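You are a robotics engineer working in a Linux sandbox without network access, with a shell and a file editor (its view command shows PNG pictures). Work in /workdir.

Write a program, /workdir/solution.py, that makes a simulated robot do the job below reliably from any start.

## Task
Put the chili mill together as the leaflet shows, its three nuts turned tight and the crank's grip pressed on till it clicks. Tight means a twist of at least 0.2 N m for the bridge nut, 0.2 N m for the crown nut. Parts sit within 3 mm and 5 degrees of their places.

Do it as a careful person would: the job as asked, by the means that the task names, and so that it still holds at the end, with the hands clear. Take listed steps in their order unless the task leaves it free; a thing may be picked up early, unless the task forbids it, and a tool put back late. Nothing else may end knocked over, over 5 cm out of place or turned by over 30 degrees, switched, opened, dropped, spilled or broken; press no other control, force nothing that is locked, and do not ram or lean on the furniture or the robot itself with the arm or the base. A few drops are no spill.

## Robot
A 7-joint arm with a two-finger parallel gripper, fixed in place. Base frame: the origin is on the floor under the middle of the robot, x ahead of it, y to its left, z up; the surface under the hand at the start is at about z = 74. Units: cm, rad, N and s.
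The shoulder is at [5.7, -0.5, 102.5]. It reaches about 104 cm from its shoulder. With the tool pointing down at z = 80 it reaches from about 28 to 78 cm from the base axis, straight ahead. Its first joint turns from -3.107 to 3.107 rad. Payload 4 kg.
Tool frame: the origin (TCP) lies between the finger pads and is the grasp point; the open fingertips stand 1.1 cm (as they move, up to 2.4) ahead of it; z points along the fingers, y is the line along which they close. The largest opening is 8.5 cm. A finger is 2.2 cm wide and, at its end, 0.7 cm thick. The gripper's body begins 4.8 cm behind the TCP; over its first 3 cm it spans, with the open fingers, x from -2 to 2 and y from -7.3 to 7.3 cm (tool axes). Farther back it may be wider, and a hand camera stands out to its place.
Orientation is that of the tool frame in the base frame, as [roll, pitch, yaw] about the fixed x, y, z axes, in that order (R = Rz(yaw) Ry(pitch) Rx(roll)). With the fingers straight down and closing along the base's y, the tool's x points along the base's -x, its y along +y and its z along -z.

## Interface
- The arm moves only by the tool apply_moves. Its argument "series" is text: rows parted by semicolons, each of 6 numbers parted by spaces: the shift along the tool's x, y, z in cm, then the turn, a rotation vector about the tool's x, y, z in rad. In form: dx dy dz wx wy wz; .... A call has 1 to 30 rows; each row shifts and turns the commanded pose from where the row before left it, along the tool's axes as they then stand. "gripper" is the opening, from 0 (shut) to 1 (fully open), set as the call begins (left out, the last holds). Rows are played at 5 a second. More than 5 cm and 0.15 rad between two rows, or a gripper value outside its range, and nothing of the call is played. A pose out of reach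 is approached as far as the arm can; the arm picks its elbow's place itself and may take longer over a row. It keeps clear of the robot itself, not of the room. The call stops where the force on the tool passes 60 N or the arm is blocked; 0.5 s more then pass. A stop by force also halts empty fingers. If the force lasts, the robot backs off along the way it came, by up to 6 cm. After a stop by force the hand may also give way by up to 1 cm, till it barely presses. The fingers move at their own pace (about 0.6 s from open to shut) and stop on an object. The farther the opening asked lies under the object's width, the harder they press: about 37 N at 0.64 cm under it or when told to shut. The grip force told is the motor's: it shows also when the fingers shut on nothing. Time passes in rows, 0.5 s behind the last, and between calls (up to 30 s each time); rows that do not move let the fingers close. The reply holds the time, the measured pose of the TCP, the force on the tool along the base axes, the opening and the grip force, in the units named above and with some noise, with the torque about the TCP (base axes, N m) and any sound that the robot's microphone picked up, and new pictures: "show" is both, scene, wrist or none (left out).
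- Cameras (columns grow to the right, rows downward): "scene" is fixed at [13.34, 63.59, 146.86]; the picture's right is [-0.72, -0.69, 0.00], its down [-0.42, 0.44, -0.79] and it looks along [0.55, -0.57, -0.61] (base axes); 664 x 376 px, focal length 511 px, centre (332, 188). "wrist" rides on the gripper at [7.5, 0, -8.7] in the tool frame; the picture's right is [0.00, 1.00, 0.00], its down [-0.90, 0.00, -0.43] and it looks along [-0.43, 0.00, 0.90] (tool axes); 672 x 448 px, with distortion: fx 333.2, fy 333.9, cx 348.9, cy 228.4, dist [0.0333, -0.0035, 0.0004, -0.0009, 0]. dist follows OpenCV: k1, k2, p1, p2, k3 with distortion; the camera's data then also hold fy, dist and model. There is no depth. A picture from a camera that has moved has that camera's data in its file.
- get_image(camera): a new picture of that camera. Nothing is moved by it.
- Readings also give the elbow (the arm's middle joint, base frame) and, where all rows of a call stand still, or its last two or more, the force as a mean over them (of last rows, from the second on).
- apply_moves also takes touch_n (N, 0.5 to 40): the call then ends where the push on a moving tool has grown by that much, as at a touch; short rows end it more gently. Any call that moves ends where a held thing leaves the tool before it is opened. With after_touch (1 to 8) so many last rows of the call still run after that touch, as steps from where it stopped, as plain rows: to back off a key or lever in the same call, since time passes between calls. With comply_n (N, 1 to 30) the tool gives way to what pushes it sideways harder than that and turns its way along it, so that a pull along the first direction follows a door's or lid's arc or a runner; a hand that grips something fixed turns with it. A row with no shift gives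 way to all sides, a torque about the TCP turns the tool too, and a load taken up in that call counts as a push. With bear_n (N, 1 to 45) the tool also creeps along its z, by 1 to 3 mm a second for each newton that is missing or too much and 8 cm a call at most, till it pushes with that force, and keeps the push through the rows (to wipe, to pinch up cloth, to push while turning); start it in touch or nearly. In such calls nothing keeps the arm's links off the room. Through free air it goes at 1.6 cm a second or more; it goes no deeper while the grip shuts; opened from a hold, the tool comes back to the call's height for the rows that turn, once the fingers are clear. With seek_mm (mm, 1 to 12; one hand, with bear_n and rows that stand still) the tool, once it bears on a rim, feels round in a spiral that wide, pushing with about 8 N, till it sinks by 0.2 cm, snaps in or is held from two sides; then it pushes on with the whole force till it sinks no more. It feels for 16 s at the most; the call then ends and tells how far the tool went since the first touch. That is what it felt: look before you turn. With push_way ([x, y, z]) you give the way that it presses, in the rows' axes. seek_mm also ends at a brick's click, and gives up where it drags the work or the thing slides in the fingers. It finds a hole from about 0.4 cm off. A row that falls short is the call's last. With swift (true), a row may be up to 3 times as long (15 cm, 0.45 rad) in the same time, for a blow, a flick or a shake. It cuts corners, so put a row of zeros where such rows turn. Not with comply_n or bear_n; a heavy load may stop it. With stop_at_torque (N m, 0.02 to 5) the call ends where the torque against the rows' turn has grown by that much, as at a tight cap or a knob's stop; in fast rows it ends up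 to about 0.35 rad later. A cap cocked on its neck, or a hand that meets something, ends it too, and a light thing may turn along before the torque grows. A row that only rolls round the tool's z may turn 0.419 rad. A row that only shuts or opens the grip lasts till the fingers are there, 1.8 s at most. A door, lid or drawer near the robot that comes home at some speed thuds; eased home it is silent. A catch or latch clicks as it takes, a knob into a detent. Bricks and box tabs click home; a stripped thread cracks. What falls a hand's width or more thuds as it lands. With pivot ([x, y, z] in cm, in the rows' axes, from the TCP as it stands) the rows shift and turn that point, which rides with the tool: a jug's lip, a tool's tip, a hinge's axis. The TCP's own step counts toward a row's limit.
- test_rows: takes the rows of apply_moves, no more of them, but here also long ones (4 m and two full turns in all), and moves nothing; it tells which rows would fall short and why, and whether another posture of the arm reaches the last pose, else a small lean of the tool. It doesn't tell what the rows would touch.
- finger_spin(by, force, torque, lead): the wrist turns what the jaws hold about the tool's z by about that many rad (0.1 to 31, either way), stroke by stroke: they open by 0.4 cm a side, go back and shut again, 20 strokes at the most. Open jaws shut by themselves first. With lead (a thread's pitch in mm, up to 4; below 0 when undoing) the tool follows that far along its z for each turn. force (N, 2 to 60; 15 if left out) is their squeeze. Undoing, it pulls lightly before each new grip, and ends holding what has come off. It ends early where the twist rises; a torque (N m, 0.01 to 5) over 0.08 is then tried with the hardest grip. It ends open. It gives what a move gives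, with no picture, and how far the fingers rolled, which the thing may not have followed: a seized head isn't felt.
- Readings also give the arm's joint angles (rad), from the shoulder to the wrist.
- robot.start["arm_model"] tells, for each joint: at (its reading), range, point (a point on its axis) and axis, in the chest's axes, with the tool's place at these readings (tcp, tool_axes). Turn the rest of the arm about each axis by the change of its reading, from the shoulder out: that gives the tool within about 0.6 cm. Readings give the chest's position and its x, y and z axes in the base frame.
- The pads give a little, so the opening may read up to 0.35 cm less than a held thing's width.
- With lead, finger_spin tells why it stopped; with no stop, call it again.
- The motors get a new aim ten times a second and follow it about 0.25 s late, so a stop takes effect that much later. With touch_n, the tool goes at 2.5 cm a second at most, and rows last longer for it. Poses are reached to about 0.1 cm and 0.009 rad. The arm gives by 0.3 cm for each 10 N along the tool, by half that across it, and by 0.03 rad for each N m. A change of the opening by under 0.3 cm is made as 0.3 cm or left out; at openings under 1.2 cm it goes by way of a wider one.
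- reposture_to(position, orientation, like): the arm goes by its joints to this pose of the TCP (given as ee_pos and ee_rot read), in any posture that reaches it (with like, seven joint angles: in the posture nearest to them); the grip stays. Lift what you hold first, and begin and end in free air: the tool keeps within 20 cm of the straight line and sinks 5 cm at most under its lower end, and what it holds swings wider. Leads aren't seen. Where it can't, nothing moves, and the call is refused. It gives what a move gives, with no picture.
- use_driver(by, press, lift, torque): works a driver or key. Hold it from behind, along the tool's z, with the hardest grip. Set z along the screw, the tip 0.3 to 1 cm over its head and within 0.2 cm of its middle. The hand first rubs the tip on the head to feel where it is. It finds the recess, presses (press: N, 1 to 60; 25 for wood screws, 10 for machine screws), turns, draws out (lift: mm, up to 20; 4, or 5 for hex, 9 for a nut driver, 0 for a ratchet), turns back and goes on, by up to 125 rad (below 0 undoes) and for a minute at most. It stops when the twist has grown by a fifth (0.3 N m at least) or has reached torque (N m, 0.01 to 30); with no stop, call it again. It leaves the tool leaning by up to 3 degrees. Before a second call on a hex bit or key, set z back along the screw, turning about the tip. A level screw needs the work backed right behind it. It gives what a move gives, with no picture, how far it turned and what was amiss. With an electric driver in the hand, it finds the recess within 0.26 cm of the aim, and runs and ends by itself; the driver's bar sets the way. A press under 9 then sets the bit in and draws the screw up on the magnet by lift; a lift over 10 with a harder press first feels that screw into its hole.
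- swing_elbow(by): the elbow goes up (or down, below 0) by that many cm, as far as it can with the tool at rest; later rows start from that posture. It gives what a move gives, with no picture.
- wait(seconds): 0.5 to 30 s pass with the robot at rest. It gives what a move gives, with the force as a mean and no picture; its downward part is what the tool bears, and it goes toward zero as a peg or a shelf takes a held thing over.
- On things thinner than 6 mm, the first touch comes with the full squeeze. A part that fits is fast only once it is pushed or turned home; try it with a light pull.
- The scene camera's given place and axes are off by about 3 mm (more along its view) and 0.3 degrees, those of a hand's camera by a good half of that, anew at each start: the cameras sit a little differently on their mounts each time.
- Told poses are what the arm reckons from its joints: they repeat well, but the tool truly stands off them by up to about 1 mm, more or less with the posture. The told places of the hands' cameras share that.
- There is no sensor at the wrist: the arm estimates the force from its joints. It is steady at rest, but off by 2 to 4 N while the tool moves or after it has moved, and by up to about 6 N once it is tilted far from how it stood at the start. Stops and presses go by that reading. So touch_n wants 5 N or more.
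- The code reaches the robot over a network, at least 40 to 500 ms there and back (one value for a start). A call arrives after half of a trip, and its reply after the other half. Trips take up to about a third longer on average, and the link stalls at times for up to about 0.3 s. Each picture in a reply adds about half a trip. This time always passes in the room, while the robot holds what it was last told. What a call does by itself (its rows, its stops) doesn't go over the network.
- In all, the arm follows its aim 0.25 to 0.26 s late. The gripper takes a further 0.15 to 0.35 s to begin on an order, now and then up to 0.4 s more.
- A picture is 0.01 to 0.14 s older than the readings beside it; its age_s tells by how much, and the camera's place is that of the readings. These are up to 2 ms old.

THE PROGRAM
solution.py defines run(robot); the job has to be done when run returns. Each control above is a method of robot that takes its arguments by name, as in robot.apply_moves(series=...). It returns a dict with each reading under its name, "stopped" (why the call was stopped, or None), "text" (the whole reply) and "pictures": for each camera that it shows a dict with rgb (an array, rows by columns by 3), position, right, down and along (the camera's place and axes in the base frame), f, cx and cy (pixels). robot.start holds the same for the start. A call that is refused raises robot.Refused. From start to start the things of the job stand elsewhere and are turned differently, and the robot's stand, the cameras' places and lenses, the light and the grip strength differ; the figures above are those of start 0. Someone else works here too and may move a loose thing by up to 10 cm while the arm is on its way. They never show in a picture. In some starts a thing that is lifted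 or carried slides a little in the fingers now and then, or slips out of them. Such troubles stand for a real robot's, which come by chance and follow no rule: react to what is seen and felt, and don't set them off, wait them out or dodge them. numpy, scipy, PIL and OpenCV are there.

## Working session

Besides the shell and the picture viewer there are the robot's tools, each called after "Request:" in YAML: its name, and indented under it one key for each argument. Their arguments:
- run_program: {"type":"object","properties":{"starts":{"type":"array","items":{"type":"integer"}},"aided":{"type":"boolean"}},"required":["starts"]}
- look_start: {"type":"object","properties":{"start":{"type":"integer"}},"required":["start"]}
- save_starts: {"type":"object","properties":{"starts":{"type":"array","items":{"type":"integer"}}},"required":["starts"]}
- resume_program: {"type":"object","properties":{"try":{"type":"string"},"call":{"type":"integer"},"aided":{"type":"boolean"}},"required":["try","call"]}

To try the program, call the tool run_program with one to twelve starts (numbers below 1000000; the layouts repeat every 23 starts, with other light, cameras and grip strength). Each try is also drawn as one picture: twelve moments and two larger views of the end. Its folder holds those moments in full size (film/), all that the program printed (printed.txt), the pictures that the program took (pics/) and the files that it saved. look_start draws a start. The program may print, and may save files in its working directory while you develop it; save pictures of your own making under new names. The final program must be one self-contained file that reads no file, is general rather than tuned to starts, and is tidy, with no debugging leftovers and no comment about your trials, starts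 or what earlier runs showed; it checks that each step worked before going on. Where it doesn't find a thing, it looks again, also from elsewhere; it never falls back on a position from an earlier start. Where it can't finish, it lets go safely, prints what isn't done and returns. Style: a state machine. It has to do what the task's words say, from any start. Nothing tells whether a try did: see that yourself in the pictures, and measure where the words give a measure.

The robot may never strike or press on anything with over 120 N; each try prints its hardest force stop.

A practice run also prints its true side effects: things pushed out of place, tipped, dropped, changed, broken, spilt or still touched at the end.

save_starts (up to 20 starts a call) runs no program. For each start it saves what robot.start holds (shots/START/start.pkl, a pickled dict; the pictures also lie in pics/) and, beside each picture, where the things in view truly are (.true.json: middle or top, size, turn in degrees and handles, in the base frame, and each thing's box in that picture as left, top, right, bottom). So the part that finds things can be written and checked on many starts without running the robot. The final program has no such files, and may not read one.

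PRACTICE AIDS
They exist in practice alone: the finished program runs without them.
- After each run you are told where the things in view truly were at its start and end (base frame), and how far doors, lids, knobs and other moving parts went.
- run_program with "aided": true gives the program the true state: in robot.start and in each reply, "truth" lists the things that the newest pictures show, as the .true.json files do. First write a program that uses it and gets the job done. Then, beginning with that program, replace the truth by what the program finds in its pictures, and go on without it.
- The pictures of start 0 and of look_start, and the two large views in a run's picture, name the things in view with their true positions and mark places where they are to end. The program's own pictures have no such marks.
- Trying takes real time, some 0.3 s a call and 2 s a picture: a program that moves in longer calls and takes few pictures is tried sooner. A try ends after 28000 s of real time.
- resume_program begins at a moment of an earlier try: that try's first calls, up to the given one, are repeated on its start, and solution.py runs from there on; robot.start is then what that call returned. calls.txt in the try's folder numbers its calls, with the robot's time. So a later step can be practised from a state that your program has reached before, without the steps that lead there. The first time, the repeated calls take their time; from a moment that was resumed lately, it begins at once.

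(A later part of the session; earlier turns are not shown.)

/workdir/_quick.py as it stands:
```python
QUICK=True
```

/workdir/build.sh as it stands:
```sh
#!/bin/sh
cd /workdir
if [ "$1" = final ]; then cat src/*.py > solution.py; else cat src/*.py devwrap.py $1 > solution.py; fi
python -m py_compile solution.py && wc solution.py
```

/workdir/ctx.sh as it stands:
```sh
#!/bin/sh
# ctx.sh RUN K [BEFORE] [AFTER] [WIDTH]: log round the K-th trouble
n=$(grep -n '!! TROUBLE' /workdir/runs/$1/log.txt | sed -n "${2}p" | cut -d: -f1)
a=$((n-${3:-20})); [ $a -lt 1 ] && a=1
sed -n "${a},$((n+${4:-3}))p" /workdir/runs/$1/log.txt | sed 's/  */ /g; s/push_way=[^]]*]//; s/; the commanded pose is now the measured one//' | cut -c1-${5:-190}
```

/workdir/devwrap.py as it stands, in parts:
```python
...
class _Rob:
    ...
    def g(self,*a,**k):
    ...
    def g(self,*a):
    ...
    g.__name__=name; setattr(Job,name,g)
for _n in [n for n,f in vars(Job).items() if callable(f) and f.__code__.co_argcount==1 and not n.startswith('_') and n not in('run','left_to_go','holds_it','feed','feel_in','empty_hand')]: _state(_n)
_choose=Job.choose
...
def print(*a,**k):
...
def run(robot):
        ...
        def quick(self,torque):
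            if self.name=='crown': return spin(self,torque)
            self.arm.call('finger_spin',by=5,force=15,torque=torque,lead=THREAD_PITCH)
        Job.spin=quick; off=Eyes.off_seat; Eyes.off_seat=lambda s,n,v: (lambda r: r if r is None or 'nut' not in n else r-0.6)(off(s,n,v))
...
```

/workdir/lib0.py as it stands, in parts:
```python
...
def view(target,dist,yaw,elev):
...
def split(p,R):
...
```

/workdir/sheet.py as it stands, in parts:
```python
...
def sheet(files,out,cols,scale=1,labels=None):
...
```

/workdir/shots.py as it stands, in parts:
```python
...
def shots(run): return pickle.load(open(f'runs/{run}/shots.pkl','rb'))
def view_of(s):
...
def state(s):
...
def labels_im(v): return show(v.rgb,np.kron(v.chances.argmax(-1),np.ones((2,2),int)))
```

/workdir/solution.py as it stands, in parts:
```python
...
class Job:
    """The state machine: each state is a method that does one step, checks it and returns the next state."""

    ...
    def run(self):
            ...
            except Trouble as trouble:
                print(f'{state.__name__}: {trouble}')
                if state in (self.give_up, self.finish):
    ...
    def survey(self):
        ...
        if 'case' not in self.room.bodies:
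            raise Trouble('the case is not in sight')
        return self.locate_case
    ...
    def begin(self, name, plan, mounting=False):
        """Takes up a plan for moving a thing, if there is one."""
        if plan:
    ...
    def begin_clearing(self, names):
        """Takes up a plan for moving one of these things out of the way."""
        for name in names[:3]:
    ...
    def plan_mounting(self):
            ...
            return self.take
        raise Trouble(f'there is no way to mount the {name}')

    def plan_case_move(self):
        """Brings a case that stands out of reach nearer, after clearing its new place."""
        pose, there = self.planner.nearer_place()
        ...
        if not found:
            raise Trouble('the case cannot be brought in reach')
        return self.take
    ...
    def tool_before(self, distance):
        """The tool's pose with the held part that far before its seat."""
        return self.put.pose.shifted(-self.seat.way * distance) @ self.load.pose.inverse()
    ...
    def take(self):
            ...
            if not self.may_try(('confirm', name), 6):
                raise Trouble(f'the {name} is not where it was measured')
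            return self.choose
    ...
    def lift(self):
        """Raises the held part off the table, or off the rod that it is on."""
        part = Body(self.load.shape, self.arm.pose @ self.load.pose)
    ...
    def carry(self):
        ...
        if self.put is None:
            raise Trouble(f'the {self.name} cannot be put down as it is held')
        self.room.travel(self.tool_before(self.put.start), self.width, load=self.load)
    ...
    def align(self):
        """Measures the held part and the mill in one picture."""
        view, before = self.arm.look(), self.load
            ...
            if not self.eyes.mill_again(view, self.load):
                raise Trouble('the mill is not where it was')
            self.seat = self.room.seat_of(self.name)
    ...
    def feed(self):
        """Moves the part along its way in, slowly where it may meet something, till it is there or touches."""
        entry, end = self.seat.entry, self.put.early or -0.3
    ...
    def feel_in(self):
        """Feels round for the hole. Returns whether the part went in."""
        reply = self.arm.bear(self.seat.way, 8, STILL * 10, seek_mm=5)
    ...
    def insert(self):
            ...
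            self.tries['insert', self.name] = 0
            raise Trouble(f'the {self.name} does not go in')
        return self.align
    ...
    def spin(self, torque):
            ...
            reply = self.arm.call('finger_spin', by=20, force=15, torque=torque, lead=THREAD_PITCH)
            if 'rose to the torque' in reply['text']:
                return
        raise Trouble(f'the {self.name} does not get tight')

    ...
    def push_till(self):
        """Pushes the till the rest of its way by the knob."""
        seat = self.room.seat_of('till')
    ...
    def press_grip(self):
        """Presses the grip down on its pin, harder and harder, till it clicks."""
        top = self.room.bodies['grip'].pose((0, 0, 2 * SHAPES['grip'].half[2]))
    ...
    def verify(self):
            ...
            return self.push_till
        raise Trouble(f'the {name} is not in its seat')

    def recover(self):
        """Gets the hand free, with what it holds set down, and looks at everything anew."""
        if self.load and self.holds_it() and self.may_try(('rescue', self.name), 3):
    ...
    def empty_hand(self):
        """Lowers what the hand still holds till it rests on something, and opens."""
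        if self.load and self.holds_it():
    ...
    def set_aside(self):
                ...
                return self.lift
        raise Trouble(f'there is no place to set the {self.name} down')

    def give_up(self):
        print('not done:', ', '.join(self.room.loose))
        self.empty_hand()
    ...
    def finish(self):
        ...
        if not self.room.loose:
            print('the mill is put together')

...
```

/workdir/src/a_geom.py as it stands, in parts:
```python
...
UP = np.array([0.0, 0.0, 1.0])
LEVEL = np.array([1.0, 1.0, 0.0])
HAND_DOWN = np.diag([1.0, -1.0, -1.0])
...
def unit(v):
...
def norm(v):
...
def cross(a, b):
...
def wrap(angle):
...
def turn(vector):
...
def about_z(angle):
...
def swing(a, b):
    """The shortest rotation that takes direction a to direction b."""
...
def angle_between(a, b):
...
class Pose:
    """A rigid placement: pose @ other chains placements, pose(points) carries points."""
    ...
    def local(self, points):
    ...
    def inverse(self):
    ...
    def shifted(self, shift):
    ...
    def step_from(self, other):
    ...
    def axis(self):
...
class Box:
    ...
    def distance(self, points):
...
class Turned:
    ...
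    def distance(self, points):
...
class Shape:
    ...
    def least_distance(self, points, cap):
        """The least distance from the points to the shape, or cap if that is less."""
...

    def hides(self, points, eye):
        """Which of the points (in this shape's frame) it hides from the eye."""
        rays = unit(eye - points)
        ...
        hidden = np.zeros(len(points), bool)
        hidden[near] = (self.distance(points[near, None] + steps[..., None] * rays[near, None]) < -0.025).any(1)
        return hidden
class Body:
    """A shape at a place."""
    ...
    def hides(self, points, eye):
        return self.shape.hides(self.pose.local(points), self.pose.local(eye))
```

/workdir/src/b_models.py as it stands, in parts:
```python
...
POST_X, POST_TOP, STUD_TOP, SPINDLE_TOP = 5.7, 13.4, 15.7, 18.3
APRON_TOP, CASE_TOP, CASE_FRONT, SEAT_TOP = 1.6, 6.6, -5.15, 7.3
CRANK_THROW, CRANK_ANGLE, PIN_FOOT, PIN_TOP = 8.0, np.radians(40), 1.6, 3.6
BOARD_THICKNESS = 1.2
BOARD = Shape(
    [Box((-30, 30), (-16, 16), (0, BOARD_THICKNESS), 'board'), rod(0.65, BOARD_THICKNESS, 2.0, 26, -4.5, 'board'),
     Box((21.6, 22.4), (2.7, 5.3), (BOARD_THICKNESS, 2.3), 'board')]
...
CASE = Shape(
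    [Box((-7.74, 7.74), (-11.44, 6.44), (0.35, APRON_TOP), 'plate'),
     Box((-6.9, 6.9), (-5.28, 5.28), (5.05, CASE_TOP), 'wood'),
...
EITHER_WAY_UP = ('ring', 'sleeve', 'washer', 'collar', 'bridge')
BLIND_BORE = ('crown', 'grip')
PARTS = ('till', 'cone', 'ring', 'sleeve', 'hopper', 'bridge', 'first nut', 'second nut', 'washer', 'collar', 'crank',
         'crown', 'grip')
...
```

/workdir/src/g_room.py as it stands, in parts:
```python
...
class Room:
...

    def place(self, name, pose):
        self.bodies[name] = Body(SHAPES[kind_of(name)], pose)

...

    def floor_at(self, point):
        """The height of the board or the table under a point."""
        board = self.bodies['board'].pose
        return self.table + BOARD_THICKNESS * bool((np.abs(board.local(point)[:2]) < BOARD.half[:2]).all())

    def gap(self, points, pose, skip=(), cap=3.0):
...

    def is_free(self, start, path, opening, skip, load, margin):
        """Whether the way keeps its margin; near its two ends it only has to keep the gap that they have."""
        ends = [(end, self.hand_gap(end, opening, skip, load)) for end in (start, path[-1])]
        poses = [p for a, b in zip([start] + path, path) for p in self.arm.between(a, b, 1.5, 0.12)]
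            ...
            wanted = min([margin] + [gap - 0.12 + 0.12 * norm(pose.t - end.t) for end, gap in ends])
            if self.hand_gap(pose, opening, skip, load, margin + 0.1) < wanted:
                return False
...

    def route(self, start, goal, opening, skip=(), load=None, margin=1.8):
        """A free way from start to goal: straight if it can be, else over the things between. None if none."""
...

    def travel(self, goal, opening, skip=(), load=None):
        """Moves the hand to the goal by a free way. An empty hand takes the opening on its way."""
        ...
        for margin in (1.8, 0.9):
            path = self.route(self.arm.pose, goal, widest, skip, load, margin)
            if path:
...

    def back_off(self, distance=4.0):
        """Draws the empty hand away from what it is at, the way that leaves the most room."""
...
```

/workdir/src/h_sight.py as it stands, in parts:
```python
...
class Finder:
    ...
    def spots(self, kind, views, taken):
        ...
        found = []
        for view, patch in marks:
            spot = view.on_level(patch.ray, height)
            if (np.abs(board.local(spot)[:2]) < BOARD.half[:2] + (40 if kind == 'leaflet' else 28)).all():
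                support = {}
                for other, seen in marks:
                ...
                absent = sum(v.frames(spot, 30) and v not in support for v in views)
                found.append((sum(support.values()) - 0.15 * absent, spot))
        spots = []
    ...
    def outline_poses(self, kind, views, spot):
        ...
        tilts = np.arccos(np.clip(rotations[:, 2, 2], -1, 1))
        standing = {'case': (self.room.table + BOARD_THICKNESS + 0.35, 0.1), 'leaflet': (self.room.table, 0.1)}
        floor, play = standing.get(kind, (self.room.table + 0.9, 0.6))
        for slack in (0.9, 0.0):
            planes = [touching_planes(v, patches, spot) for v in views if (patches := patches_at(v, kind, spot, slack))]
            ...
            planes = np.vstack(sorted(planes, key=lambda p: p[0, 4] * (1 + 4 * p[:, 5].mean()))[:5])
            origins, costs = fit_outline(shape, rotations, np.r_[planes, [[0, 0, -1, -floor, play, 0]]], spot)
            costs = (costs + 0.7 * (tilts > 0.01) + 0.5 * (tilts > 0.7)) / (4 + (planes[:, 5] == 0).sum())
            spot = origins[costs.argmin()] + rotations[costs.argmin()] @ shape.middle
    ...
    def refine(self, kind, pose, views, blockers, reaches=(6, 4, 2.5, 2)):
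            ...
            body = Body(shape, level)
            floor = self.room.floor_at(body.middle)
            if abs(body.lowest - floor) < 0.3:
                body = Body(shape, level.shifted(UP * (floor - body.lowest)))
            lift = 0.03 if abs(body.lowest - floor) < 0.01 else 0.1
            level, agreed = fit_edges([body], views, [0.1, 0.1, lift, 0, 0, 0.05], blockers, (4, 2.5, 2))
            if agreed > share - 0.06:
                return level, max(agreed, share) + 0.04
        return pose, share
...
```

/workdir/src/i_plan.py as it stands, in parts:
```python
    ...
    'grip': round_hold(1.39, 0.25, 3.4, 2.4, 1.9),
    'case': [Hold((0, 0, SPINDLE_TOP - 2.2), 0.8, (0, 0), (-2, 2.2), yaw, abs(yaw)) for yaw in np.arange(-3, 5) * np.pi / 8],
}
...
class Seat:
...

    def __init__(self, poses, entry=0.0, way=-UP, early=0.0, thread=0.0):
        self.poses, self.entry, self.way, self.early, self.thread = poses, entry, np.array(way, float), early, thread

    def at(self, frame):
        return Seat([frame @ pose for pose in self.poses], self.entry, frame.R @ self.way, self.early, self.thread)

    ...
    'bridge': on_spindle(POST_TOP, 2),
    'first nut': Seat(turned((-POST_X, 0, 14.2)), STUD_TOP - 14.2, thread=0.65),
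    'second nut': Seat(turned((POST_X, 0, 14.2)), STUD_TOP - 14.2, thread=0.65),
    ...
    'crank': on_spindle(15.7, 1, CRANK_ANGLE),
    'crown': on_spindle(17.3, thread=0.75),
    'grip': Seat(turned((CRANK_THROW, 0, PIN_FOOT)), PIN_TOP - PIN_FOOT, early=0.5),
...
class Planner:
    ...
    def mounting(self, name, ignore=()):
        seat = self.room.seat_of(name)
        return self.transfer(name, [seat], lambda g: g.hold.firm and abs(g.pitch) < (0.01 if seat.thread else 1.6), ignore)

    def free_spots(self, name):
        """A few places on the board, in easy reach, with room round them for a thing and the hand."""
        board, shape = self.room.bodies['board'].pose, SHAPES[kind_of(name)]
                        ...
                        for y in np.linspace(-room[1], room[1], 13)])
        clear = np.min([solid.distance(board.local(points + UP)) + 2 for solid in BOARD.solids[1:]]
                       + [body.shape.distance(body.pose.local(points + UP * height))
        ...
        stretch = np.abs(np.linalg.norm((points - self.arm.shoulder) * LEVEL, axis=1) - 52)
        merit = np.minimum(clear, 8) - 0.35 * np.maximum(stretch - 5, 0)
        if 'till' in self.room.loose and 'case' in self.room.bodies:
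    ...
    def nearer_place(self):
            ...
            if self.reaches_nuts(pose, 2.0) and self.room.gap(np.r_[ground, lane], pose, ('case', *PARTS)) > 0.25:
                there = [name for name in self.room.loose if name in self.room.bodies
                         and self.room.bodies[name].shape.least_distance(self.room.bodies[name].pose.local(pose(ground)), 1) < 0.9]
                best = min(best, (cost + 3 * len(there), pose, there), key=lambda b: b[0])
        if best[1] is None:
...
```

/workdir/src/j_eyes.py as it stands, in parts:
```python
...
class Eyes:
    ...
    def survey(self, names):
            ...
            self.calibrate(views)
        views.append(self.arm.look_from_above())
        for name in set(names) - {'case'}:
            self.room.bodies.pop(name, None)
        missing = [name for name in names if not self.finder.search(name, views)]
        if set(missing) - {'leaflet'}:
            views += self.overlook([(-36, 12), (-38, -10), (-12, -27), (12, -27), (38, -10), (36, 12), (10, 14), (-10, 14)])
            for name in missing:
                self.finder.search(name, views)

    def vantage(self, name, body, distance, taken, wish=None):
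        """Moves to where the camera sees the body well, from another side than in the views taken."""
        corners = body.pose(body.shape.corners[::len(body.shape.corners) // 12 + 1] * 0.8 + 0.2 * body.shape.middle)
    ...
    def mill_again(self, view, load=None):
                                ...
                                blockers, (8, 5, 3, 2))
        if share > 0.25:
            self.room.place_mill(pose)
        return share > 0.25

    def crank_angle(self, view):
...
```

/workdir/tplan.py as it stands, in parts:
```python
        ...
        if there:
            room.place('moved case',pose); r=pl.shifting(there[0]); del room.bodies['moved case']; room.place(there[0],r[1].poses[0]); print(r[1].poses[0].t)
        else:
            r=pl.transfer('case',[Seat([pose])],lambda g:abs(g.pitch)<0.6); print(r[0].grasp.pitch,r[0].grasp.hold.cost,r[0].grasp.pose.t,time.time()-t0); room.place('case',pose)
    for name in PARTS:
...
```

```bash
cd /workdir && cp -r src src_015
python3 - <<'EOF'
import re
def sub(f,a,b,n=1):
    s=open(f).read(); assert s.count(a)>=1,(f,a); assert n==0 or s.count(a)==n,(f,a,s.count(a)); open(f,'w').write(s.replace(a,b))
G='src/a_geom.py'
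sub(G,'''    def hides(self, points, eye):
        """Which of the points (in this shape's frame) it hides from the eye."""''','''    def hides(self, points, eye, slack=0.0):
        """Which of the points (in this shape's frame) it hides from the eye; slack thickens it away from them."""''')
sub(G,'''        hidden[near] = (self.distance(points[near, None] + steps[..., None] * rays[near, None]) < -0.025).any(1)''',
'''        distances = self.distance(points[near, None] + steps[..., None] * rays[near, None])
        hidden[near] = (distances < slack * (steps > 1.5) - 0.025).any(1)''')
sub(G,"self.shape.hides(self.pose.local(points), self.pose.local(eye))","self.shape.hides(self.pose.local(points), self.pose.local(eye), 0.13)")
B='src/b_models.py'
sub(B,"BLIND_BORE = ('crown', 'grip')\n","")
sub(B,"APRON_TOP, CASE_TOP, CASE_FRONT, SEAT_TOP = 1.6, 6.6, -5.15, 7.3","CASE_FEET, APRON_TOP, CASE_TOP, CASE_FRONT, SEAT_TOP = 0.35, 1.6, 6.6, -5.15, 7.3")
sub(B,"(0.35, APRON_TOP), 'plate')","(CASE_FEET, APRON_TOP), 'plate')")
R='src/g_room.py'
sub(R,"self.bodies[name] = Body(SHAPES[kind_of(name)], pose)","self.bodies[name] = Body(SHAPES[kind_of(name)], Pose(pose.t, Rotation.from_matrix(pose.R).as_matrix()))")
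sub(R,'''    def floor_at(self, point):
        """The height of the board or the table under a point."""
        board = self.bodies['board'].pose
        return self.table + BOARD_THICKNESS * bool((np.abs(board.local(point)[:2]) < BOARD.half[:2]).all())
''','''    def floor_at(self, points):
        """The height of the board or the table under points."""
        board = self.bodies['board'].pose
        return self.table + BOARD_THICKNESS * (np.abs(board.local(points)[..., :2]) < BOARD.half[:2]).all(-1)

    def over_case(self, point):
        return 'case' in self.bodies and norm((point - self.bodies['case'].middle) * LEVEL) < 10
''')
sub(R,'''    def back_off(self, distance=4.0):''','''    def carry(self, goal, opening, load):
        """Takes a held part to the goal, if it can be so, low over the table till it is beside its place."""
        start = self.arm.pose
        away, climb = (start.t - goal.t) * LEVEL, goal.t[2] - start.t[2]
        beside = goal.shifted(unit(away) * min(norm(away), 14))
        for rise in (1.5, 5.0):
            path = [start.shifted(rise * UP), beside.shifted((rise - climb) * UP), beside, goal]
            if climb > rise + 3 and self.is_free(start, path, opening, (), load, 1.8):
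                return self.arm.go(*path, rest=1)
        self.travel(goal, opening, load)

    def back_off(self, distance=4.0):''')
sub(R,"def travel(self, goal, opening, skip=(), load=None):","def travel(self, goal, opening, load=None):")
sub(R,"path = self.route(self.arm.pose, goal, widest, skip, load, margin)","path = self.route(self.arm.pose, goal, widest, load, margin)")
sub(R,"def route(self, start, goal, opening, skip=(), load=None, margin=1.8):","def route(self, start, goal, opening, load=None, margin=1.8):")
sub(R,"opening, skip, load, margin):","opening, load, margin):",0)
sub(R,"opening, (), load, 1.8)","opening, load, 1.8)")
sub(R,"self.hand_gap(end, opening, skip, load)","self.hand_gap(end, opening, (), load)")
sub(R,"self.hand_gap(pose, opening, skip, load, margin + 0.1)","self.hand_gap(pose, opening, (), load, margin + 0.1)")
S='src/h_sight.py'
sub(S,'''        for view, patch in marks:
            spot = view.on_level(patch.ray, height)
            if (np.abs(board.local(spot)[:2]) < BOARD.half[:2] + (40 if kind == 'leaflet' else 28)).all():
                support = {}''','''        for (view, patch), rise in itertools.product(marks, (0,) if kind in ('case', 'leaflet') else range(0, 18, 2)):
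            spot = view.on_level(patch.ray, height + rise)
            near = (np.abs(board.local(spot)[:2]) < BOARD.half[:2] + (40 if kind == 'leaflet' else 28)).all()
            if self.room.over_case(spot) if rise else near:
                support = {}''')
sub(S,"found.append((sum(support.values()) - 0.15 * absent, spot))","found.append((sum(support.values()) - 0.15 * absent - 0.3 * (rise > 0), spot))")
sub(S,'''        standing = {'case': (self.room.table + BOARD_THICKNESS + 0.35, 0.1), 'leaflet': (self.room.table, 0.1)}
        floor, play = standing.get(kind, (self.room.table + 0.9, 0.6))
''','''        standing = {'case': (self.room.table + BOARD_THICKNESS + CASE_FEET, 0.1), 'leaflet': (self.room.table, 0.1)}
        raised = spot[2] - shape.half[2] > self.room.table + 2.5 and self.room.over_case(spot)
        floor, play = standing.get(kind, (spot[2] - shape.half[2], 1.5) if raised else (self.room.table + 0.9, 0.6))
''')
sub(S,'''            floor = self.room.floor_at(body.middle)
            if abs(body.lowest - floor) < 0.3:
                body = Body(shape, level.shifted(UP * (floor - body.lowest)))
            lift = 0.03 if abs(body.lowest - floor) < 0.01 else 0.1
            level, agreed = fit_edges([body], views, [0.1, 0.1, lift, 0, 0, 0.05], blockers, (4, 2.5, 2))
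            if agreed > share - 0.06:
''','''            drop = body.lowest - self.room.floor_at(body.middle) - CASE_FEET * (kind == 'case')
            rests = abs(drop) < 0.35
            flat = rests and kind != 'crank' and np.ptp(self.room.floor_at(level(shape.corners))) == 0
            level, agreed = fit_edges([Body(shape, level.shifted(-UP * drop * rests))], views,
                                      [0.1, 0.1, 0.01 if rests else 0.1, 0, 0, 0.05], blockers, (4, 2.5, 2))
            if agreed > share - (0.25 if flat else 0.06):
''')
EOF
grep -n "unit" src/a_geom.py | head -3; sed -n 21,24p src/a_geom.py; grep -n "route(\|is_free(\|travel(" src/*.py | grep -v "def " | cut -c1-170
```

```text
21:def unit(v):
55:        return np.eye(3) if np.dot(a, b) > 0 else turn(np.pi * unit(np.cross(a, [0.6, 0.8, 0.01])))
147:        along = unit(self.ends - self.outline)
def unit(v):
    v = np.asarray(v, float)
    return v / ((norm(v) if v.ndim == 1 else np.linalg.norm(v, axis=-1, keepdims=True)) + 1e-12)

src/g_room.py:85:        if self.is_free(start, [goal], opening, load, margin):
src/g_room.py:103:            if self.is_free(start, path, opening, load, margin):
src/g_room.py:111:            path = self.route(self.arm.pose, goal, widest, load, margin)
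src/g_room.py:123:            if climb > rise + 3 and self.is_free(start, path, opening, load, 1.8):
src/g_room.py:125:        self.travel(goal, opening, load)
src/j_eyes.py:36:                self.room.travel(self.room.within_reach(pose), FULL_OPENING)
src/j_eyes.py:88:                path = self.room.route(self.arm.pose, pose, FULL_OPENING)
src/k_job.py:123:        self.room.travel(pick.tool.shifted(-BACK_OFF * pick.tool.axis), pick.opening)
src/k_job.py:155:        self.room.travel(self.tool_before(self.put.start), self.width, load=self.load)
src/k_job.py:242:        self.room.travel(tool.shifted(BACK_OFF * UP), width + 3)
src/k_job.py:255:            self.room.travel(tool.shifted(BACK_OFF * UP), min(FULL_OPENING, 2.4 + 2 * CRANK_THROW * abs(angle)))
src/k_job.py:278:        self.room.travel(start.shifted(4 * UP), 0.0)
src/k_job.py:290:        self.room.travel(tool.shifted(3 * UP), 0.0)
```

```bash
cd /workdir && export OPENBLAS_NUM_THREADS=1 && cat > t1.py <<'EOF'
from shots import *
ims=[]
for run in ['015_start1','015_start18','015_start20']:
    S=shots(run); idx=[i for i,s in enumerate(S) if s['tag']=='survey'][2:9]
    room,eyes,_,_=state(S[idx[-1]+1]); corr=S[idx[-1]+1]['corr']
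    views=[view_of({**S[i],'corr':corr}) for i in idx]; room.bodies.pop('leaflet',None); f=eyes.finder
    print(run,[ (t['centre'],t['yaw']) for t in S[idx[-1]]['truth'] if 'leaflet' in t['name']])
    for spot in f.spots('leaflet',views,[]):
        for pose,cost in f.outline_poses('leaflet',views,spot): print('  ',spot,pose(LEAFLET.middle),round(np.degrees(pose.yaw)),round(cost,2),likeness('leaflet',pose,views,[room.bodies['board']]))
    ims+=[cv2.resize(labels_im(v),(448,298)) for v in (views[-1],views[4],views[5])]
sheet(ims,'v/a.png',3)
EOF
python3 t1.py
```

```text
015_start1 [([88.0, 40.5, 87.3], -88.0)]
   [77.292 36.353 87.6  ] [87.725 41.103 87.389] -90 2.36 (1.4745762711864407, 0.8493060145406476)
   [77.292 36.353 87.6  ] [88.354 40.618 87.363] 90 2.51 (1.5254237288135593, 0.8044757033248082)
015_start18 [([87.5, 35.7, 87.3], -90.0)]
   [77.32  20.232 87.6  ] [87.429 36.259 87.377] -90 1.91 (1.2542372881355932, 0.886326109391125)
015_start20 [([78.4, -52.1, 87.3], -135.0)]
   [ 70.403 -47.254  87.6  ] [ 77.887 -51.892  87.323] -132 2.17 (1.4406779661016949, 0.9047554654045527)
   [ 49.712 -67.341  87.6  ] [ 77.878 -51.911  87.32 ] -132 2.22 (1.4406779661016949, 0.9047554654045527)
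```

View /workdir/v/a.png

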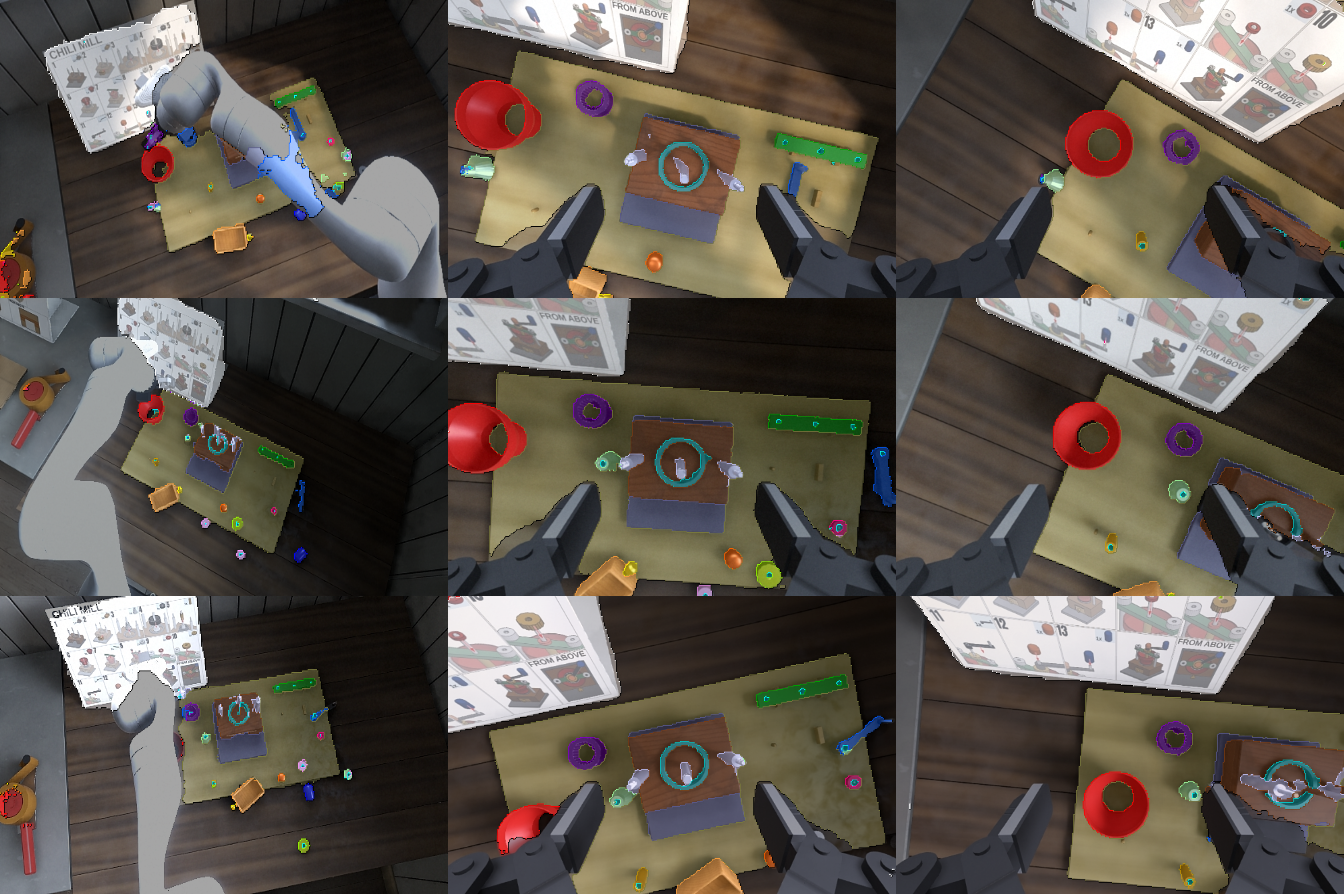

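```bash
cd /workdir && cat > edit.py <<'EOF'
def sub(f,a,b,n=1):
    s=open(f).read(); assert s.count(a)>=1,(f,a); assert n==0 or s.count(a)==n,(f,a,s.count(a)); open(f,'w').write(s.replace(a,b))
def between(f,a,b,new):
    "replaces from marker a up to (not including) marker b"
    s=open(f).read(); i=s.index(a); j=s.index(b,i+1) if b else len(s); open(f,'w').write(s[:i]+new+s[j:])
G,B,H,C,F,A,R,S,P,E,J=[f'/workdir/src/{n}.py' for n in 'a_geom b_models c_hand d_camera e_fit f_arm g_room h_sight i_plan j_eyes k_job'.split()]
EOF
python3 - <<'EOF'
from edit import *
sub(S,'''[:5])
            origins, costs''','''[:5])
            planes[:, 4] += 0.03 * max(0, shape.reach - 7)
            origins, costs''')
between(E,'''        views.append(self.arm.look_from_above())
        for name in set(names)''','''    def vantage''','''        views.append(self.arm.look_from_above())
        for name in self.room.loose:
            if name in self.room.bodies and any(self.has_left(name, view) for view in views[:-1]):
                del self.room.bodies[name]
        missing = [name for name in names if not self.finder.search(name, views) and name not in self.room.bodies]
        if missing:
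            views += self.overlook([(-36, 12), (-38, -10), (-12, -27), (12, -27), (38, -10), (36, 12), (10, 14), (-10, 14)])
            for name in missing:
                self.finder.search(name, views)

''')
sub(E,'''        if share > 0.25:
            self.room.place_mill(pose)
        return share > 0.25
''','''        if share > 0.17:
            self.room.place_mill(pose)
        return share > 0.17

    def locate_mill(self):
        """Measures the case from two sides; the parts on it go along."""
        before, views = self.room.bodies['case'], []
        while self.room.mounted and len(views) < 2:
            views.append(self.vantage('case', before, 14.5 + 0.9 * before.shape.reach, views))
            if not self.mill_again(views[-1]) or norm(self.room.bodies['case'].middle - before.middle) > 0.3:
                break
        else:
            if views:
                return
        before = self.room.bodies['case'].pose
        try:
            self.inspect('case')
        finally:
            pose = self.room.bodies['case'].pose
            self.room.place('case', before)
            self.room.place_mill(pose)
''')
sub(P,'''    'case': [Hold((0, 0, SPINDLE_TOP - 2.2), 0.8, (0, 0), (-2, 2.2), yaw, abs(yaw)) for yaw in np.arange(-3, 5) * np.pi / 8],''',
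'''    'case': [Hold((0, 0, SEAT_TOP + 2.0), 0.8, (0, 0), (-2, 2), yaw) for yaw in np.arange(12) * np.pi / 12],''')
between(P,'''        """A few places on the board, in easy reach''','''        clear = np.min''','''        """A few places on the board or before it, in easy reach, with room round them for a thing and the hand."""
        board, shape = self.room.bodies['board'].pose, SHAPES[kind_of(name)]
        radius = float(np.hypot(*(shape.corners - shape.middle)[:, :2].T).max())
        room = BOARD.half[:2] - radius - 1.5
        rows = [(y, BOARD_THICKNESS) for y in np.linspace(-room[1], room[1], 13)] + [(room[1] - 2 * BOARD.half[1] - 1, 0)]
        points = board([(x, y, z) for x in np.linspace(-room[0], room[0], 25) for y, z in rows])
''')
sub(P,"merit = np.minimum(clear, 8) - 0.35 * np.maximum(stretch - 5, 0)","merit = np.minimum(clear, 8) - 0.35 * np.maximum(stretch - 5, 0) + 2 * (points[:, 2] - self.room.table)")
sub(P,'''                there = [name for name in self.room.loose if name in self.room.bodies
                         and self.room.bodies[name].shape.least_distance(self.room.bodies[name].pose.local(pose(ground)), 1) < 0.9]
''','''                swept = np.concatenate([pose(ground) + share * (case.t - pose.t) for share in (0, 0.5)])
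                there = [name for name, body in self.room.bodies.items()
                         if name in PARTS and body.shape.least_distance(body.pose.local(swept), 1) < 0.9]
''')
EOF
cat > src/k_job.py <<'EOF'


# ---------------------------------------------------------------- the job

SQUEEZE = 0.8
TOUCH = 6.0
STILL = [np.zeros(6)]
THREAD_PITCH = 1.25
SNUG, TIGHT = 0.07, 0.3
MOST_TROUBLES = 15


class Job:
    """The state machine: each state is a method that does one step, checks it and returns the next state."""

    def __init__(self, robot):
        self.arm = Arm(robot)
        self.room = Room(self.arm)
        self.eyes, self.planner = Eyes(self.room), Planner(self.room)
        self.tries, self.fast = collections.Counter(), set()
        self.name = self.pick = self.seat = self.put = self.load = self.share = self.origin = None
        self.mounting = False

    def run(self):
        state = self.survey
        while state:
            try:
                state = state()
            except Trouble as trouble:
                print(f'{state.__name__}: {trouble}')
                if state in (self.give_up, self.finish):
                    return
                state = self.recover if self.may_try('job', MOST_TROUBLES) else self.give_up

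    def may_try(self, what, times):
        self.tries[what] += 1
        return self.tries[what] <= times

    # ---- finding out what to do

    def survey(self):
        self.eyes.survey([name for name in ('leaflet', 'case') if name not in self.room.bodies] + self.room.loose)
        if 'case' not in self.room.bodies:
            raise Trouble('the case is not in sight')
        return self.locate_case

    def locate_case(self):
        self.eyes.locate_mill()
        return self.choose

    def choose(self):
        room = self.room
        if not room.loose:
            return self.finish
        if not room.mounted and not self.planner.reaches_nuts(room.bodies['case'].pose):
            return self.plan_case_move
        name = self.name = room.loose[0]
        may_be_in = room.at_seat(name) if name in room.bodies else self.tries['take', name]
        if may_be_in and self.may_try(('found in', name), 2):
            room.place(name, room.bodies[name].pose if name in room.bodies else room.seat_of(name).poses[0])
            return self.verify
        if name not in room.bodies:
            raise Trouble(f'the {name} is not in sight')
        return self.plan_mounting

    def begin(self, name, plan, mounting=False):
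        """Takes up a plan for moving a thing, if there is one."""
        if plan:
            self.name, (self.pick, self.seat), self.mounting = name, plan, mounting
        return bool(plan)

    def begin_clearing(self, names):
        """Takes up a plan for moving one of these things out of the way."""
        for name in names[:3]:
            self.eyes.inspect(name)
            if self.may_try(('shift', name), 4) and self.begin(name, self.planner.shifting(name)):
                return True
        return False

    def plan_mounting(self):
        name, planner = self.name, self.planner
        self.eyes.inspect(name)
        if (self.begin(name, planner.mounting(name), mounting=True)
                or self.begin_clearing(planner.in_the_way(name, planner.mounting))
                or self.may_try(('shift', name), 5) and self.begin(name, planner.shifting(name))
                or self.begin_clearing(planner.in_the_way(name, planner.shifting))):
            return self.take
        raise Trouble(f'there is no way to mount the {name}')

    def plan_case_move(self):
        """Brings a case that stands out of reach nearer, after clearing its new place."""
        pose, there = self.planner.nearer_place()
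        if there:
            self.room.place('moved case', pose)
            try:
                found = self.begin_clearing(there)
            finally:
                del self.room.bodies['moved case']
        else:
            found = self.begin('case', self.planner.transfer('case', [Seat([pose])], lambda g: 0.8 < abs(g.pitch) < 1.3))
        if not found:
            raise Trouble('the case cannot be brought in reach')
        return self.take

    # ---- moving a part

    @property
    def width(self):
        return self.pick.grasp.hold.width

    def holds_it(self):
        return -0.35 < self.arm.opening - self.width < 0.4

    def check_hold(self):
        if not self.holds_it():
            raise Trouble(f'the {self.name} is not between the fingers')

    def tool_before(self, distance):
        """The tool's pose with the held part that far before its seat."""
        return self.put.pose.shifted(-self.seat.way * distance) @ self.load.pose.inverse()

    def left_to_go(self):
        return float((self.put.pose.t - (self.arm.pose @ self.load.pose).t) @ self.seat.way)

    def take(self):
        name, pick = self.name, self.pick
        self.room.travel(pick.tool.shifted(-BACK_OFF * pick.tool.axis), pick.opening)
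        body, self.origin = self.room.bodies[name], self.eyes.confirm(name)
        if self.origin is None:
            if not self.may_try(('confirm', name), 6):
                raise Trouble(f'the {name} is not where it was measured')
            return self.locate_case if name == 'case' else self.choose
        tool = self.origin @ body.pose.inverse() @ pick.tool
        self.arm.go(tool.shifted(-2.5 * tool.axis), tool, step=0.5, touch_n=10)
        self.arm.settle(tool)
        self.arm.set_opening(self.width - SQUEEZE)
        self.check_hold()
        if name == 'case':
            return self.move_case
        self.tries['take', name] += 1
        del self.room.bodies[name]
        off = self.arm.pose.local(tool.t) * (1, 0, 1)
        self.load, self.share = self.eyes.in_hand(Body(body.shape, Pose(off) @ pick.grasp.pose.inverse()), self.arm.look())
        return self.lift

    def move_case(self):
        """Takes the case, held low by its spindle, just clear of the board to its new place."""
        start, goal = self.arm.pose, self.seat.poses[0] @ self.pick.grasp.pose
        self.arm.follow([start.shifted(1.5 * UP), goal.shifted(1.5 * UP), goal], step=0.7, rest=1)
        self.room.place('case', self.arm.pose @ self.pick.grasp.pose.inverse())
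        self.arm.set_opening(self.width + 2 * LET_GO)
        self.room.back_off()
        if not self.may_try('case move', 4):
            raise Trouble('the case does not come along')
        return self.locate_case

    def lift(self):
        """Raises the held part off the table, or off the rod that it is on."""
        part = Body(self.load.shape, self.arm.pose @ self.load.pose)
        case = self.room.bodies['case']
        if self.name != 'till' and self.room.over_case(part.middle) and part.lowest > case.lowest + 4:
            self.arm.go(self.arm.pose.shifted(max(1.0, case.highest + 1.5 - part.lowest) * UP), step=0.4, touch_n=9)
        else:
            self.arm.go(self.arm.pose.shifted(3 * UP), step=0.8)
        return self.carry

    def carry(self):
        puts = (self.planner.put(self.name, self.load.pose.inverse(), self.width, self.seat, margin=m) for m in (0.1, -0.05))
        self.put = next(filter(None, puts), None)
        if self.put is None:
            raise Trouble(f'the {self.name} cannot be put down as it is held')
        self.room.carry(self.tool_before(self.put.start), self.width, self.load)
        return self.align

    def align(self):
        """Measures the held part and the mill in one picture."""
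        view, before = self.arm.look(), self.load
        self.check_hold()
        self.load, self.share = self.eyes.in_hand(self.load, view, self.share)
        if self.mounting:
            if not self.eyes.mill_again(view, self.load):
                raise Trouble('the mill is not where it was')
            self.seat = self.room.seat_of(self.name)
            self.put.pose = min(self.seat.poses, key=lambda pose: norm(pose.step_from(self.put.pose)[3:]))
        change = self.load.pose.step_from(before.pose)
        if (norm(change[:3]) > 0.4 or norm(change[3:]) > 0.05) and self.may_try(('slide', self.name), 4):
            return self.carry
        return self.insert

    def feed(self):
        """Moves the part along its way in, slowly where it may meet something, till it is there or touches."""
        entry, end = self.seat.entry, self.put.early or -0.3
        for goal, step in ((entry - 0.8, 0.1), (end + 0.8, 0.4), (end, 0.1)):
            if end <= goal < self.left_to_go() - 0.05:
                if not self.arm.follow([self.tool_before(goal)], step=step, touch_n=TOUCH):
                    break
        self.check_hold()
        return self.left_to_go() < self.put.early + 0.35

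    def feel_in(self):
        """Feels round for the hole. Returns whether the part went in."""
        reply = self.arm.bear(self.seat.way, 8, STILL * 10, seek_mm=4)
        self.check_hold()
        if 'sank' in reply['text']:
            return True
        self.arm.follow([self.tool_before(self.left_to_go() + 0.1)], step=0.2)
        return self.left_to_go() < self.seat.entry - (0.1 if self.name == 'crown' else 0.5)

    def insert(self):
        attempt = self.tries['insert', self.name]
        if self.name == 'till':
            self.put.pose = self.put.pose.shifted(UP * (0, 0.12, -0.1)[attempt % 3])
        start = self.tool_before(self.seat.entry + 0.6)
        self.arm.go(start, step=1.0, rest=1)
        self.arm.settle(start)
        home = self.feed()
        if not self.mounting or (home and not self.seat.threaded):
            return self.release
        if self.name != 'till' and self.feel_in():
            if self.seat.threaded:
                return self.screw
            if self.left_to_go() > self.put.early + 0.35 and not self.feed():
                self.feel_in()
            return self.release
        self.arm.go(self.tool_before(self.put.start), step=0.4, rest=1, touch_n=9)
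        self.tries['insert', self.name] += 1
        if attempt % 3 == 2:
            raise Trouble(f'the {self.name} does not go in')
        return self.align

    def release(self):
        self.room.place(self.name, self.arm.pose @ self.load.pose if self.name == 'till' else self.put.pose)
        self.load = None
        self.arm.set_opening(self.width + LET_GO)
        self.room.back_off()
        if not self.mounting:
            return self.choose
        return {'till': self.push_till, 'grip': self.press_grip}.get(self.name, self.verify)

    # ---- making parts fast

    def nut_tool(self):
        """The easiest plumb pose of the tool round the nut in its seat."""
        hold = HOLDS[kind_of(self.name)][0]
        poses = [pose @ hold.frame @ Pose(UP * (0.7 - tip_reach(hold.width))) for pose in self.room.seat_of(self.name).poses]
        return min(poses, key=self.arm.strain), hold.width

    def spin(self, torque):
        """Turns the nut between the fingers clockwise till it takes that torque, and draws the hand off."""
        for _ in range(5):
            text = self.arm.call('finger_spin', by=20, force=15, torque=torque, lead=THREAD_PITCH)['text']
            if 'rose to the torque' in text:
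                return self.room.back_off()
            if 'hold nothing' in text:
                break
        raise Trouble(f'the {self.name} does not get tight')

    def screw(self):
        """Spins the nut, which the fingers have set on its thread, down."""
        tool, self.load = self.arm.pose, None
        self.room.place(self.name, self.put.pose)
        if angle_between(tool.axis, -self.put.pose.axis) > 0.035:
            self.arm.set_opening(self.width + LET_GO)
            self.arm.go(Pose(self.put.pose(UP * self.put.pose.local(tool.t)[2]), swing(tool.axis, -self.put.pose.axis) @ tool.R))
        self.spin(SNUG if self.name == 'crown' else TIGHT)
        if self.name == 'crown':
            return self.check_crank
        self.fast.add(self.name)
        return self.verify

    def tighten(self):
        """Takes hold of the nut on its thread and turns it tight."""
        tool, width = self.nut_tool()
        tool = tool.shifted(UP * np.clip(self.room.bodies[self.name].lowest - self.room.seat_of(self.name).poses[0].t[2], 0, 0.6))
        self.room.travel(tool.shifted(BACK_OFF * UP), width + 2)
        self.arm.go(tool, step=0.5, touch_n=10)
        self.arm.settle(tool)
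        self.spin(TIGHT)
        self.fast.add(self.name)
        return self.check_crank if self.name == 'crown' else self.verify

    def check_crank(self):
        """Looks whether the crank has kept the leaflet's angle while the crown nut was turned."""
        angle = self.eyes.crank_angle(self.eyes.vantage('crank', self.room.bodies['crank'], 19, []))
        least, most = (-2.5, 2.5) if 'crown' in self.fast else (-0.5, 2.0)
        if not least < np.degrees(angle) < most and self.may_try('square', 4):
            return self.square_crank
        return self.verify if 'crown' in self.fast else self.tighten

    def square_crank(self):
        """Turns the crank to the leaflet's angle by closing the fingers on its pin where that should stand."""
        home = self.room.seat_of('crank').poses[0] @ Pose(R=about_z(np.radians(0.8)))
        off = norm((home @ self.room.bodies['crank'].pose.inverse() @ home).t - home.t) + CRANK_THROW * abs(
            wrap(home.yaw - self.room.bodies['crank'].pose.yaw))
        tool = home @ Pose((CRANK_THROW, 0, PIN_FOOT + 0.6 + tip_reach(0.6)), HAND_DOWN)
        leans = [Pose(tool.t, turn(lean * home.R[:, 1]) @ tool.R @ about_z(flip))
                 for lean in (0, 0.2, -0.2, 0.4, -0.4) for flip in (0, np.pi)]
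        tool = min(leans, key=lambda pose: self.planner.effort(pose, pose.shifted(BACK_OFF * UP)))
        tool = tool.shifted((home((CRANK_THROW, 0, 0)) - tool(UP * (tip_reach(0.6) - 0.7))) * LEVEL)
        self.fast.discard('crown')
        self.room.travel(tool.shifted(BACK_OFF * UP), min(FULL_OPENING, 2.4 + 2 * off))
        self.arm.go(tool, step=0.5, touch_n=10)
        self.arm.settle(tool)
        self.arm.set_opening(0.3)
        self.arm.set_opening(2.0)
        self.room.place('crank', home)
        self.room.back_off()
        return self.check_crank

    def push_till(self):
        """Pushes the till the rest of its way by the knob."""
        seat = self.room.seat_of('till')
        out = float((seat.poses[0].t - self.room.bodies['till'].pose.t) @ seat.way)
        tool = self.planner.poke('till', seat.poses[0]((0, -6.63, 1.57)), seat.way, out + 0.8)
        start = tool.shifted(-seat.way * (out + 0.8))
        self.room.travel(start.shifted(4 * UP), 0.0)
        self.arm.go(start, step=0.8, touch_n=10)
        if self.arm.follow([tool.shifted(-0.6 * seat.way)], step=0.4, touch_n=8):
            self.arm.follow([tool], step=0.1, touch_n=TOUCH)
        self.room.place('till', seat.poses[0].shifted(self.arm.pose.t - tool.t))
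        self.arm.go(self.arm.pose.shifted(-seat.way), self.arm.pose.shifted(4 * UP - seat.way), step=1.0)
        return self.verify

    def press_grip(self):
        """Presses the grip down on its pin, harder and harder, till it clicks."""
        top = self.room.seat_of('grip').poses[0]((0, 0, 2 * SHAPES['grip'].half[2]))
        tool = self.planner.poke('grip', top, -UP, 3.0)
        self.room.travel(tool.shifted(3 * UP), 0.0)
        self.arm.follow([tool.shifted(-0.3 * UP)], step=0.15, touch_n=TOUCH)
        for force in (15, 25, 35, 45):
            if 'snap' not in self.arm.reply['text']:
                self.arm.bear(-UP, force, STILL * 8)
        if 'snap' in self.arm.reply['text'] or self.arm.pose.t[2] < tool.t[2] + 0.1:
            self.fast.add('grip')
        self.arm.go(self.arm.pose.shifted(4 * UP), step=1.0)
        return self.verify

    # ---- checking

    def verify(self):
        """Looks whether the part sits in its seat, and has it made fast if it is not yet."""
        name, views, off = self.name, [], None
        fasten = {'till': self.push_till, 'grip': self.press_grip}.get(name, self.tighten if SEATS[name].threaded else None)
        while len(views) < 2 and (off is None or off > 0.28):
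            body = self.room.bodies[name]
            views.append(self.eyes.vantage(name, body, 15 + 0.9 * body.shape.reach, views))
            self.eyes.mill_again(views[-1])
            off = self.eyes.off_seat(name, views[-1])
        if off is None:
            del self.room.bodies[name]
            self.fast.discard(name)
            raise Trouble(f'the {name} is not in its seat')
        if off <= 0.28 and (name in self.fast or name == 'till' or not fasten):
            self.room.mounted.append(name)
            return self.choose
        if fasten and self.may_try(('fasten', name), 3):
            return fasten
        raise Trouble(f'the {name} stands {off:.1f} cm out of its seat')

    def recover(self):
        """Gets the hand free, with what it holds set down, and looks at everything anew."""
        self.arm.play(STILL * 3)
        if self.load and self.holds_it() and self.may_try(('rescue', self.name), 3):
            return self.set_aside
        self.empty_hand()
        self.room.back_off()
        return self.survey

    def empty_hand(self):
        """Lowers what the hand still holds till it rests on something, and opens."""
        if self.load and self.holds_it():
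            self.arm.follow([self.arm.pose.shifted(-30 * UP)], step=0.3, touch_n=TOUCH)
            self.room.place(self.name, self.arm.pose @ self.load.pose)
        self.load = None
        self.arm.set_opening(self.arm.opening + 1.2)

    def set_aside(self):
        """Finds a place to set the held part down: a free spot, or where it was taken from."""
        self.mounting = False
        turns = [np.eye(3)] + [turn([0, side * np.pi / 2, 0]) for side in (1, -1) if kind_of(self.name) in ROUND]
        seats = [seat for rotation in turns for seat in self.planner.resting_places(self.name, rotation)]
        for seat in seats + [Seat([self.origin], early=0.3)]:
            if self.planner.put(self.name, self.load.pose.inverse(), self.width, seat):
                self.seat = seat
                return self.lift
        raise Trouble(f'there is no place to set the {self.name} down')

    def give_up(self):
        print('not done:', ', '.join(self.room.loose))
        self.empty_hand()
        return self.finish

    def finish(self):
        self.room.back_off(6.0)
        if not self.room.loose:
            print('the mill is put together')


def run(robot):
    Job(robot).run()
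EOF
python3 - <<'EOF'
from edit import *
sub(J,'''        off = norm((home @ self.room.bodies['crank'].pose.inverse() @ home).t - home.t) + CRANK_THROW * abs(
            wrap(home.yaw - self.room.bodies['crank'].pose.yaw))
''','''        off = CRANK_THROW * abs(wrap(home.yaw - self.room.bodies['crank'].pose.yaw))
''')
sub(P,"way=-UP, early=0.0, thread=0.0):","way=-UP, early=0.0, threaded=False):")
sub(P,"self.poses, self.entry, self.way, self.early, self.thread = poses, entry, np.array(way, float), early, thread","self.poses, self.entry, self.way, self.early, self.threaded = poses, entry, np.array(way, float), early, threaded")
sub(P,"self.early, self.thread)","self.early, self.threaded)")
sub(P,"thread=0.65","threaded=True",2); sub(P,"thread=0.75","threaded=True"); sub(P,"if seat.thread else","if seat.threaded else")
sub(R,'''    def place(self, name, pose):''','''    def at_seat(self, name):
        """Whether the part is on its way into its seat, or in it."""
        seat, body = self.seat_of(name), self.bodies[name]
        off = seat.poses[0](body.shape.middle) - body.middle
        upright = abs(body.pose.axis[2]) if kind_of(name) in EITHER_WAY_UP else body.pose.axis[2]
        return upright > 0.98 and norm(cross(off, seat.way)) < 0.6 and -0.6 < off @ seat.way < min(seat.entry, 2.5)

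    def place(self, name, pose):''')
EOF
sed -i "s/'left_to_go','holds_it',/'left_to_go','holds_it','check_hold','nut_tool',/" devwrap.py; ./build.sh _quick.py; python3 names.py; export OPENBLAS_NUM_THREADS=1; python3 tplan.py "[5]" v
```

```text
  3152  14025 227670 solution.py
undefined set()
no attr {'SIGHT', 'CELL'}
unused set()
case to [63.992 19.075 75.12 ] 179.67016601687453 ['cone'] 0.8969652652740479
[58.05   6.267 75.2  ]
case to [63.992 19.075 75.12 ] 179.67016601687453 [] 1.6854145526885986
0.4188790204786391 0.0 [ 0.758  0.203 11.062] 5.262070655822754
5 19s **till NONE shift (0, array([36., 40., 74.]), array([0., 0., 1.])) way ['hopper']; cone p24 c0.4+0.2+0.4 e0.0; ring p24 c0.6+0.2+1.3 e1.6; sleeve p0 c0.0+0.0+0.4 e0.0; hopper p32 c0.6+0.3+0.2 e0.0; bridge p0 c0.0+0.0+0.1 e0.0; first nut p0 c0.1+0.0+0.2 e0.0; second nut p0 c0.1+1.8+0.0 e0.0; washer p0 c0.9+0.0+0.2 e0.3; collar p0 c0.5+0.0+0.0 e0.0; crank p0 c0.0+0.0+0.0 e0.0; crown p0 c0.0+0.0+0.0 e0.0; grip p48 c0.8+0.7+0.6 e0.0
```

```bash
cd /workdir && export OPENBLAS_NUM_THREADS=1; sed -i 's/lambda g:abs(g.pitch)<0.6/lambda g:0.8<abs(g.pitch)<1.3/; s/print(r\[0\].grasp.pitch,r\[0\].grasp.hold.cost,r\[0\].grasp.pose.t,/print(r[0].grasp.pitch,r[0].tool.axis,r[0].tool.t,r[0].cost,/' tplan.py; python3 tplan.py "[5]" | head -5; python3 - <<'EOF'
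from tplan import *
t=time.time(); g=grasps('case'); print(len(g),time.time()-t,sorted(set((round(np.degrees(x.pitch))) for x in g)))
EOF
```

```text
case to [63.992 19.075 75.12 ] 179.67016601687453 ['cone'] 1.0313746929168701
[58.05   6.267 75.2  ]
case to [63.992 19.075 75.12 ] 179.67016601687453 [] 1.9613182544708252
0.8377580409572782 [ 0.167  0.719 -0.675] [74.605 17.804 85.43 ] 0.7512545016086357 6.215617418289185
5 21s **till NONE shift (0, array([36., 40., 74.]), array([0., 0., 1.])) way ['hopper']
793 3.9862070083618164 [-90, -70, -56, -48, -40, -32, -24, 24, 32, 40, 48, 56, 70, 90]
```

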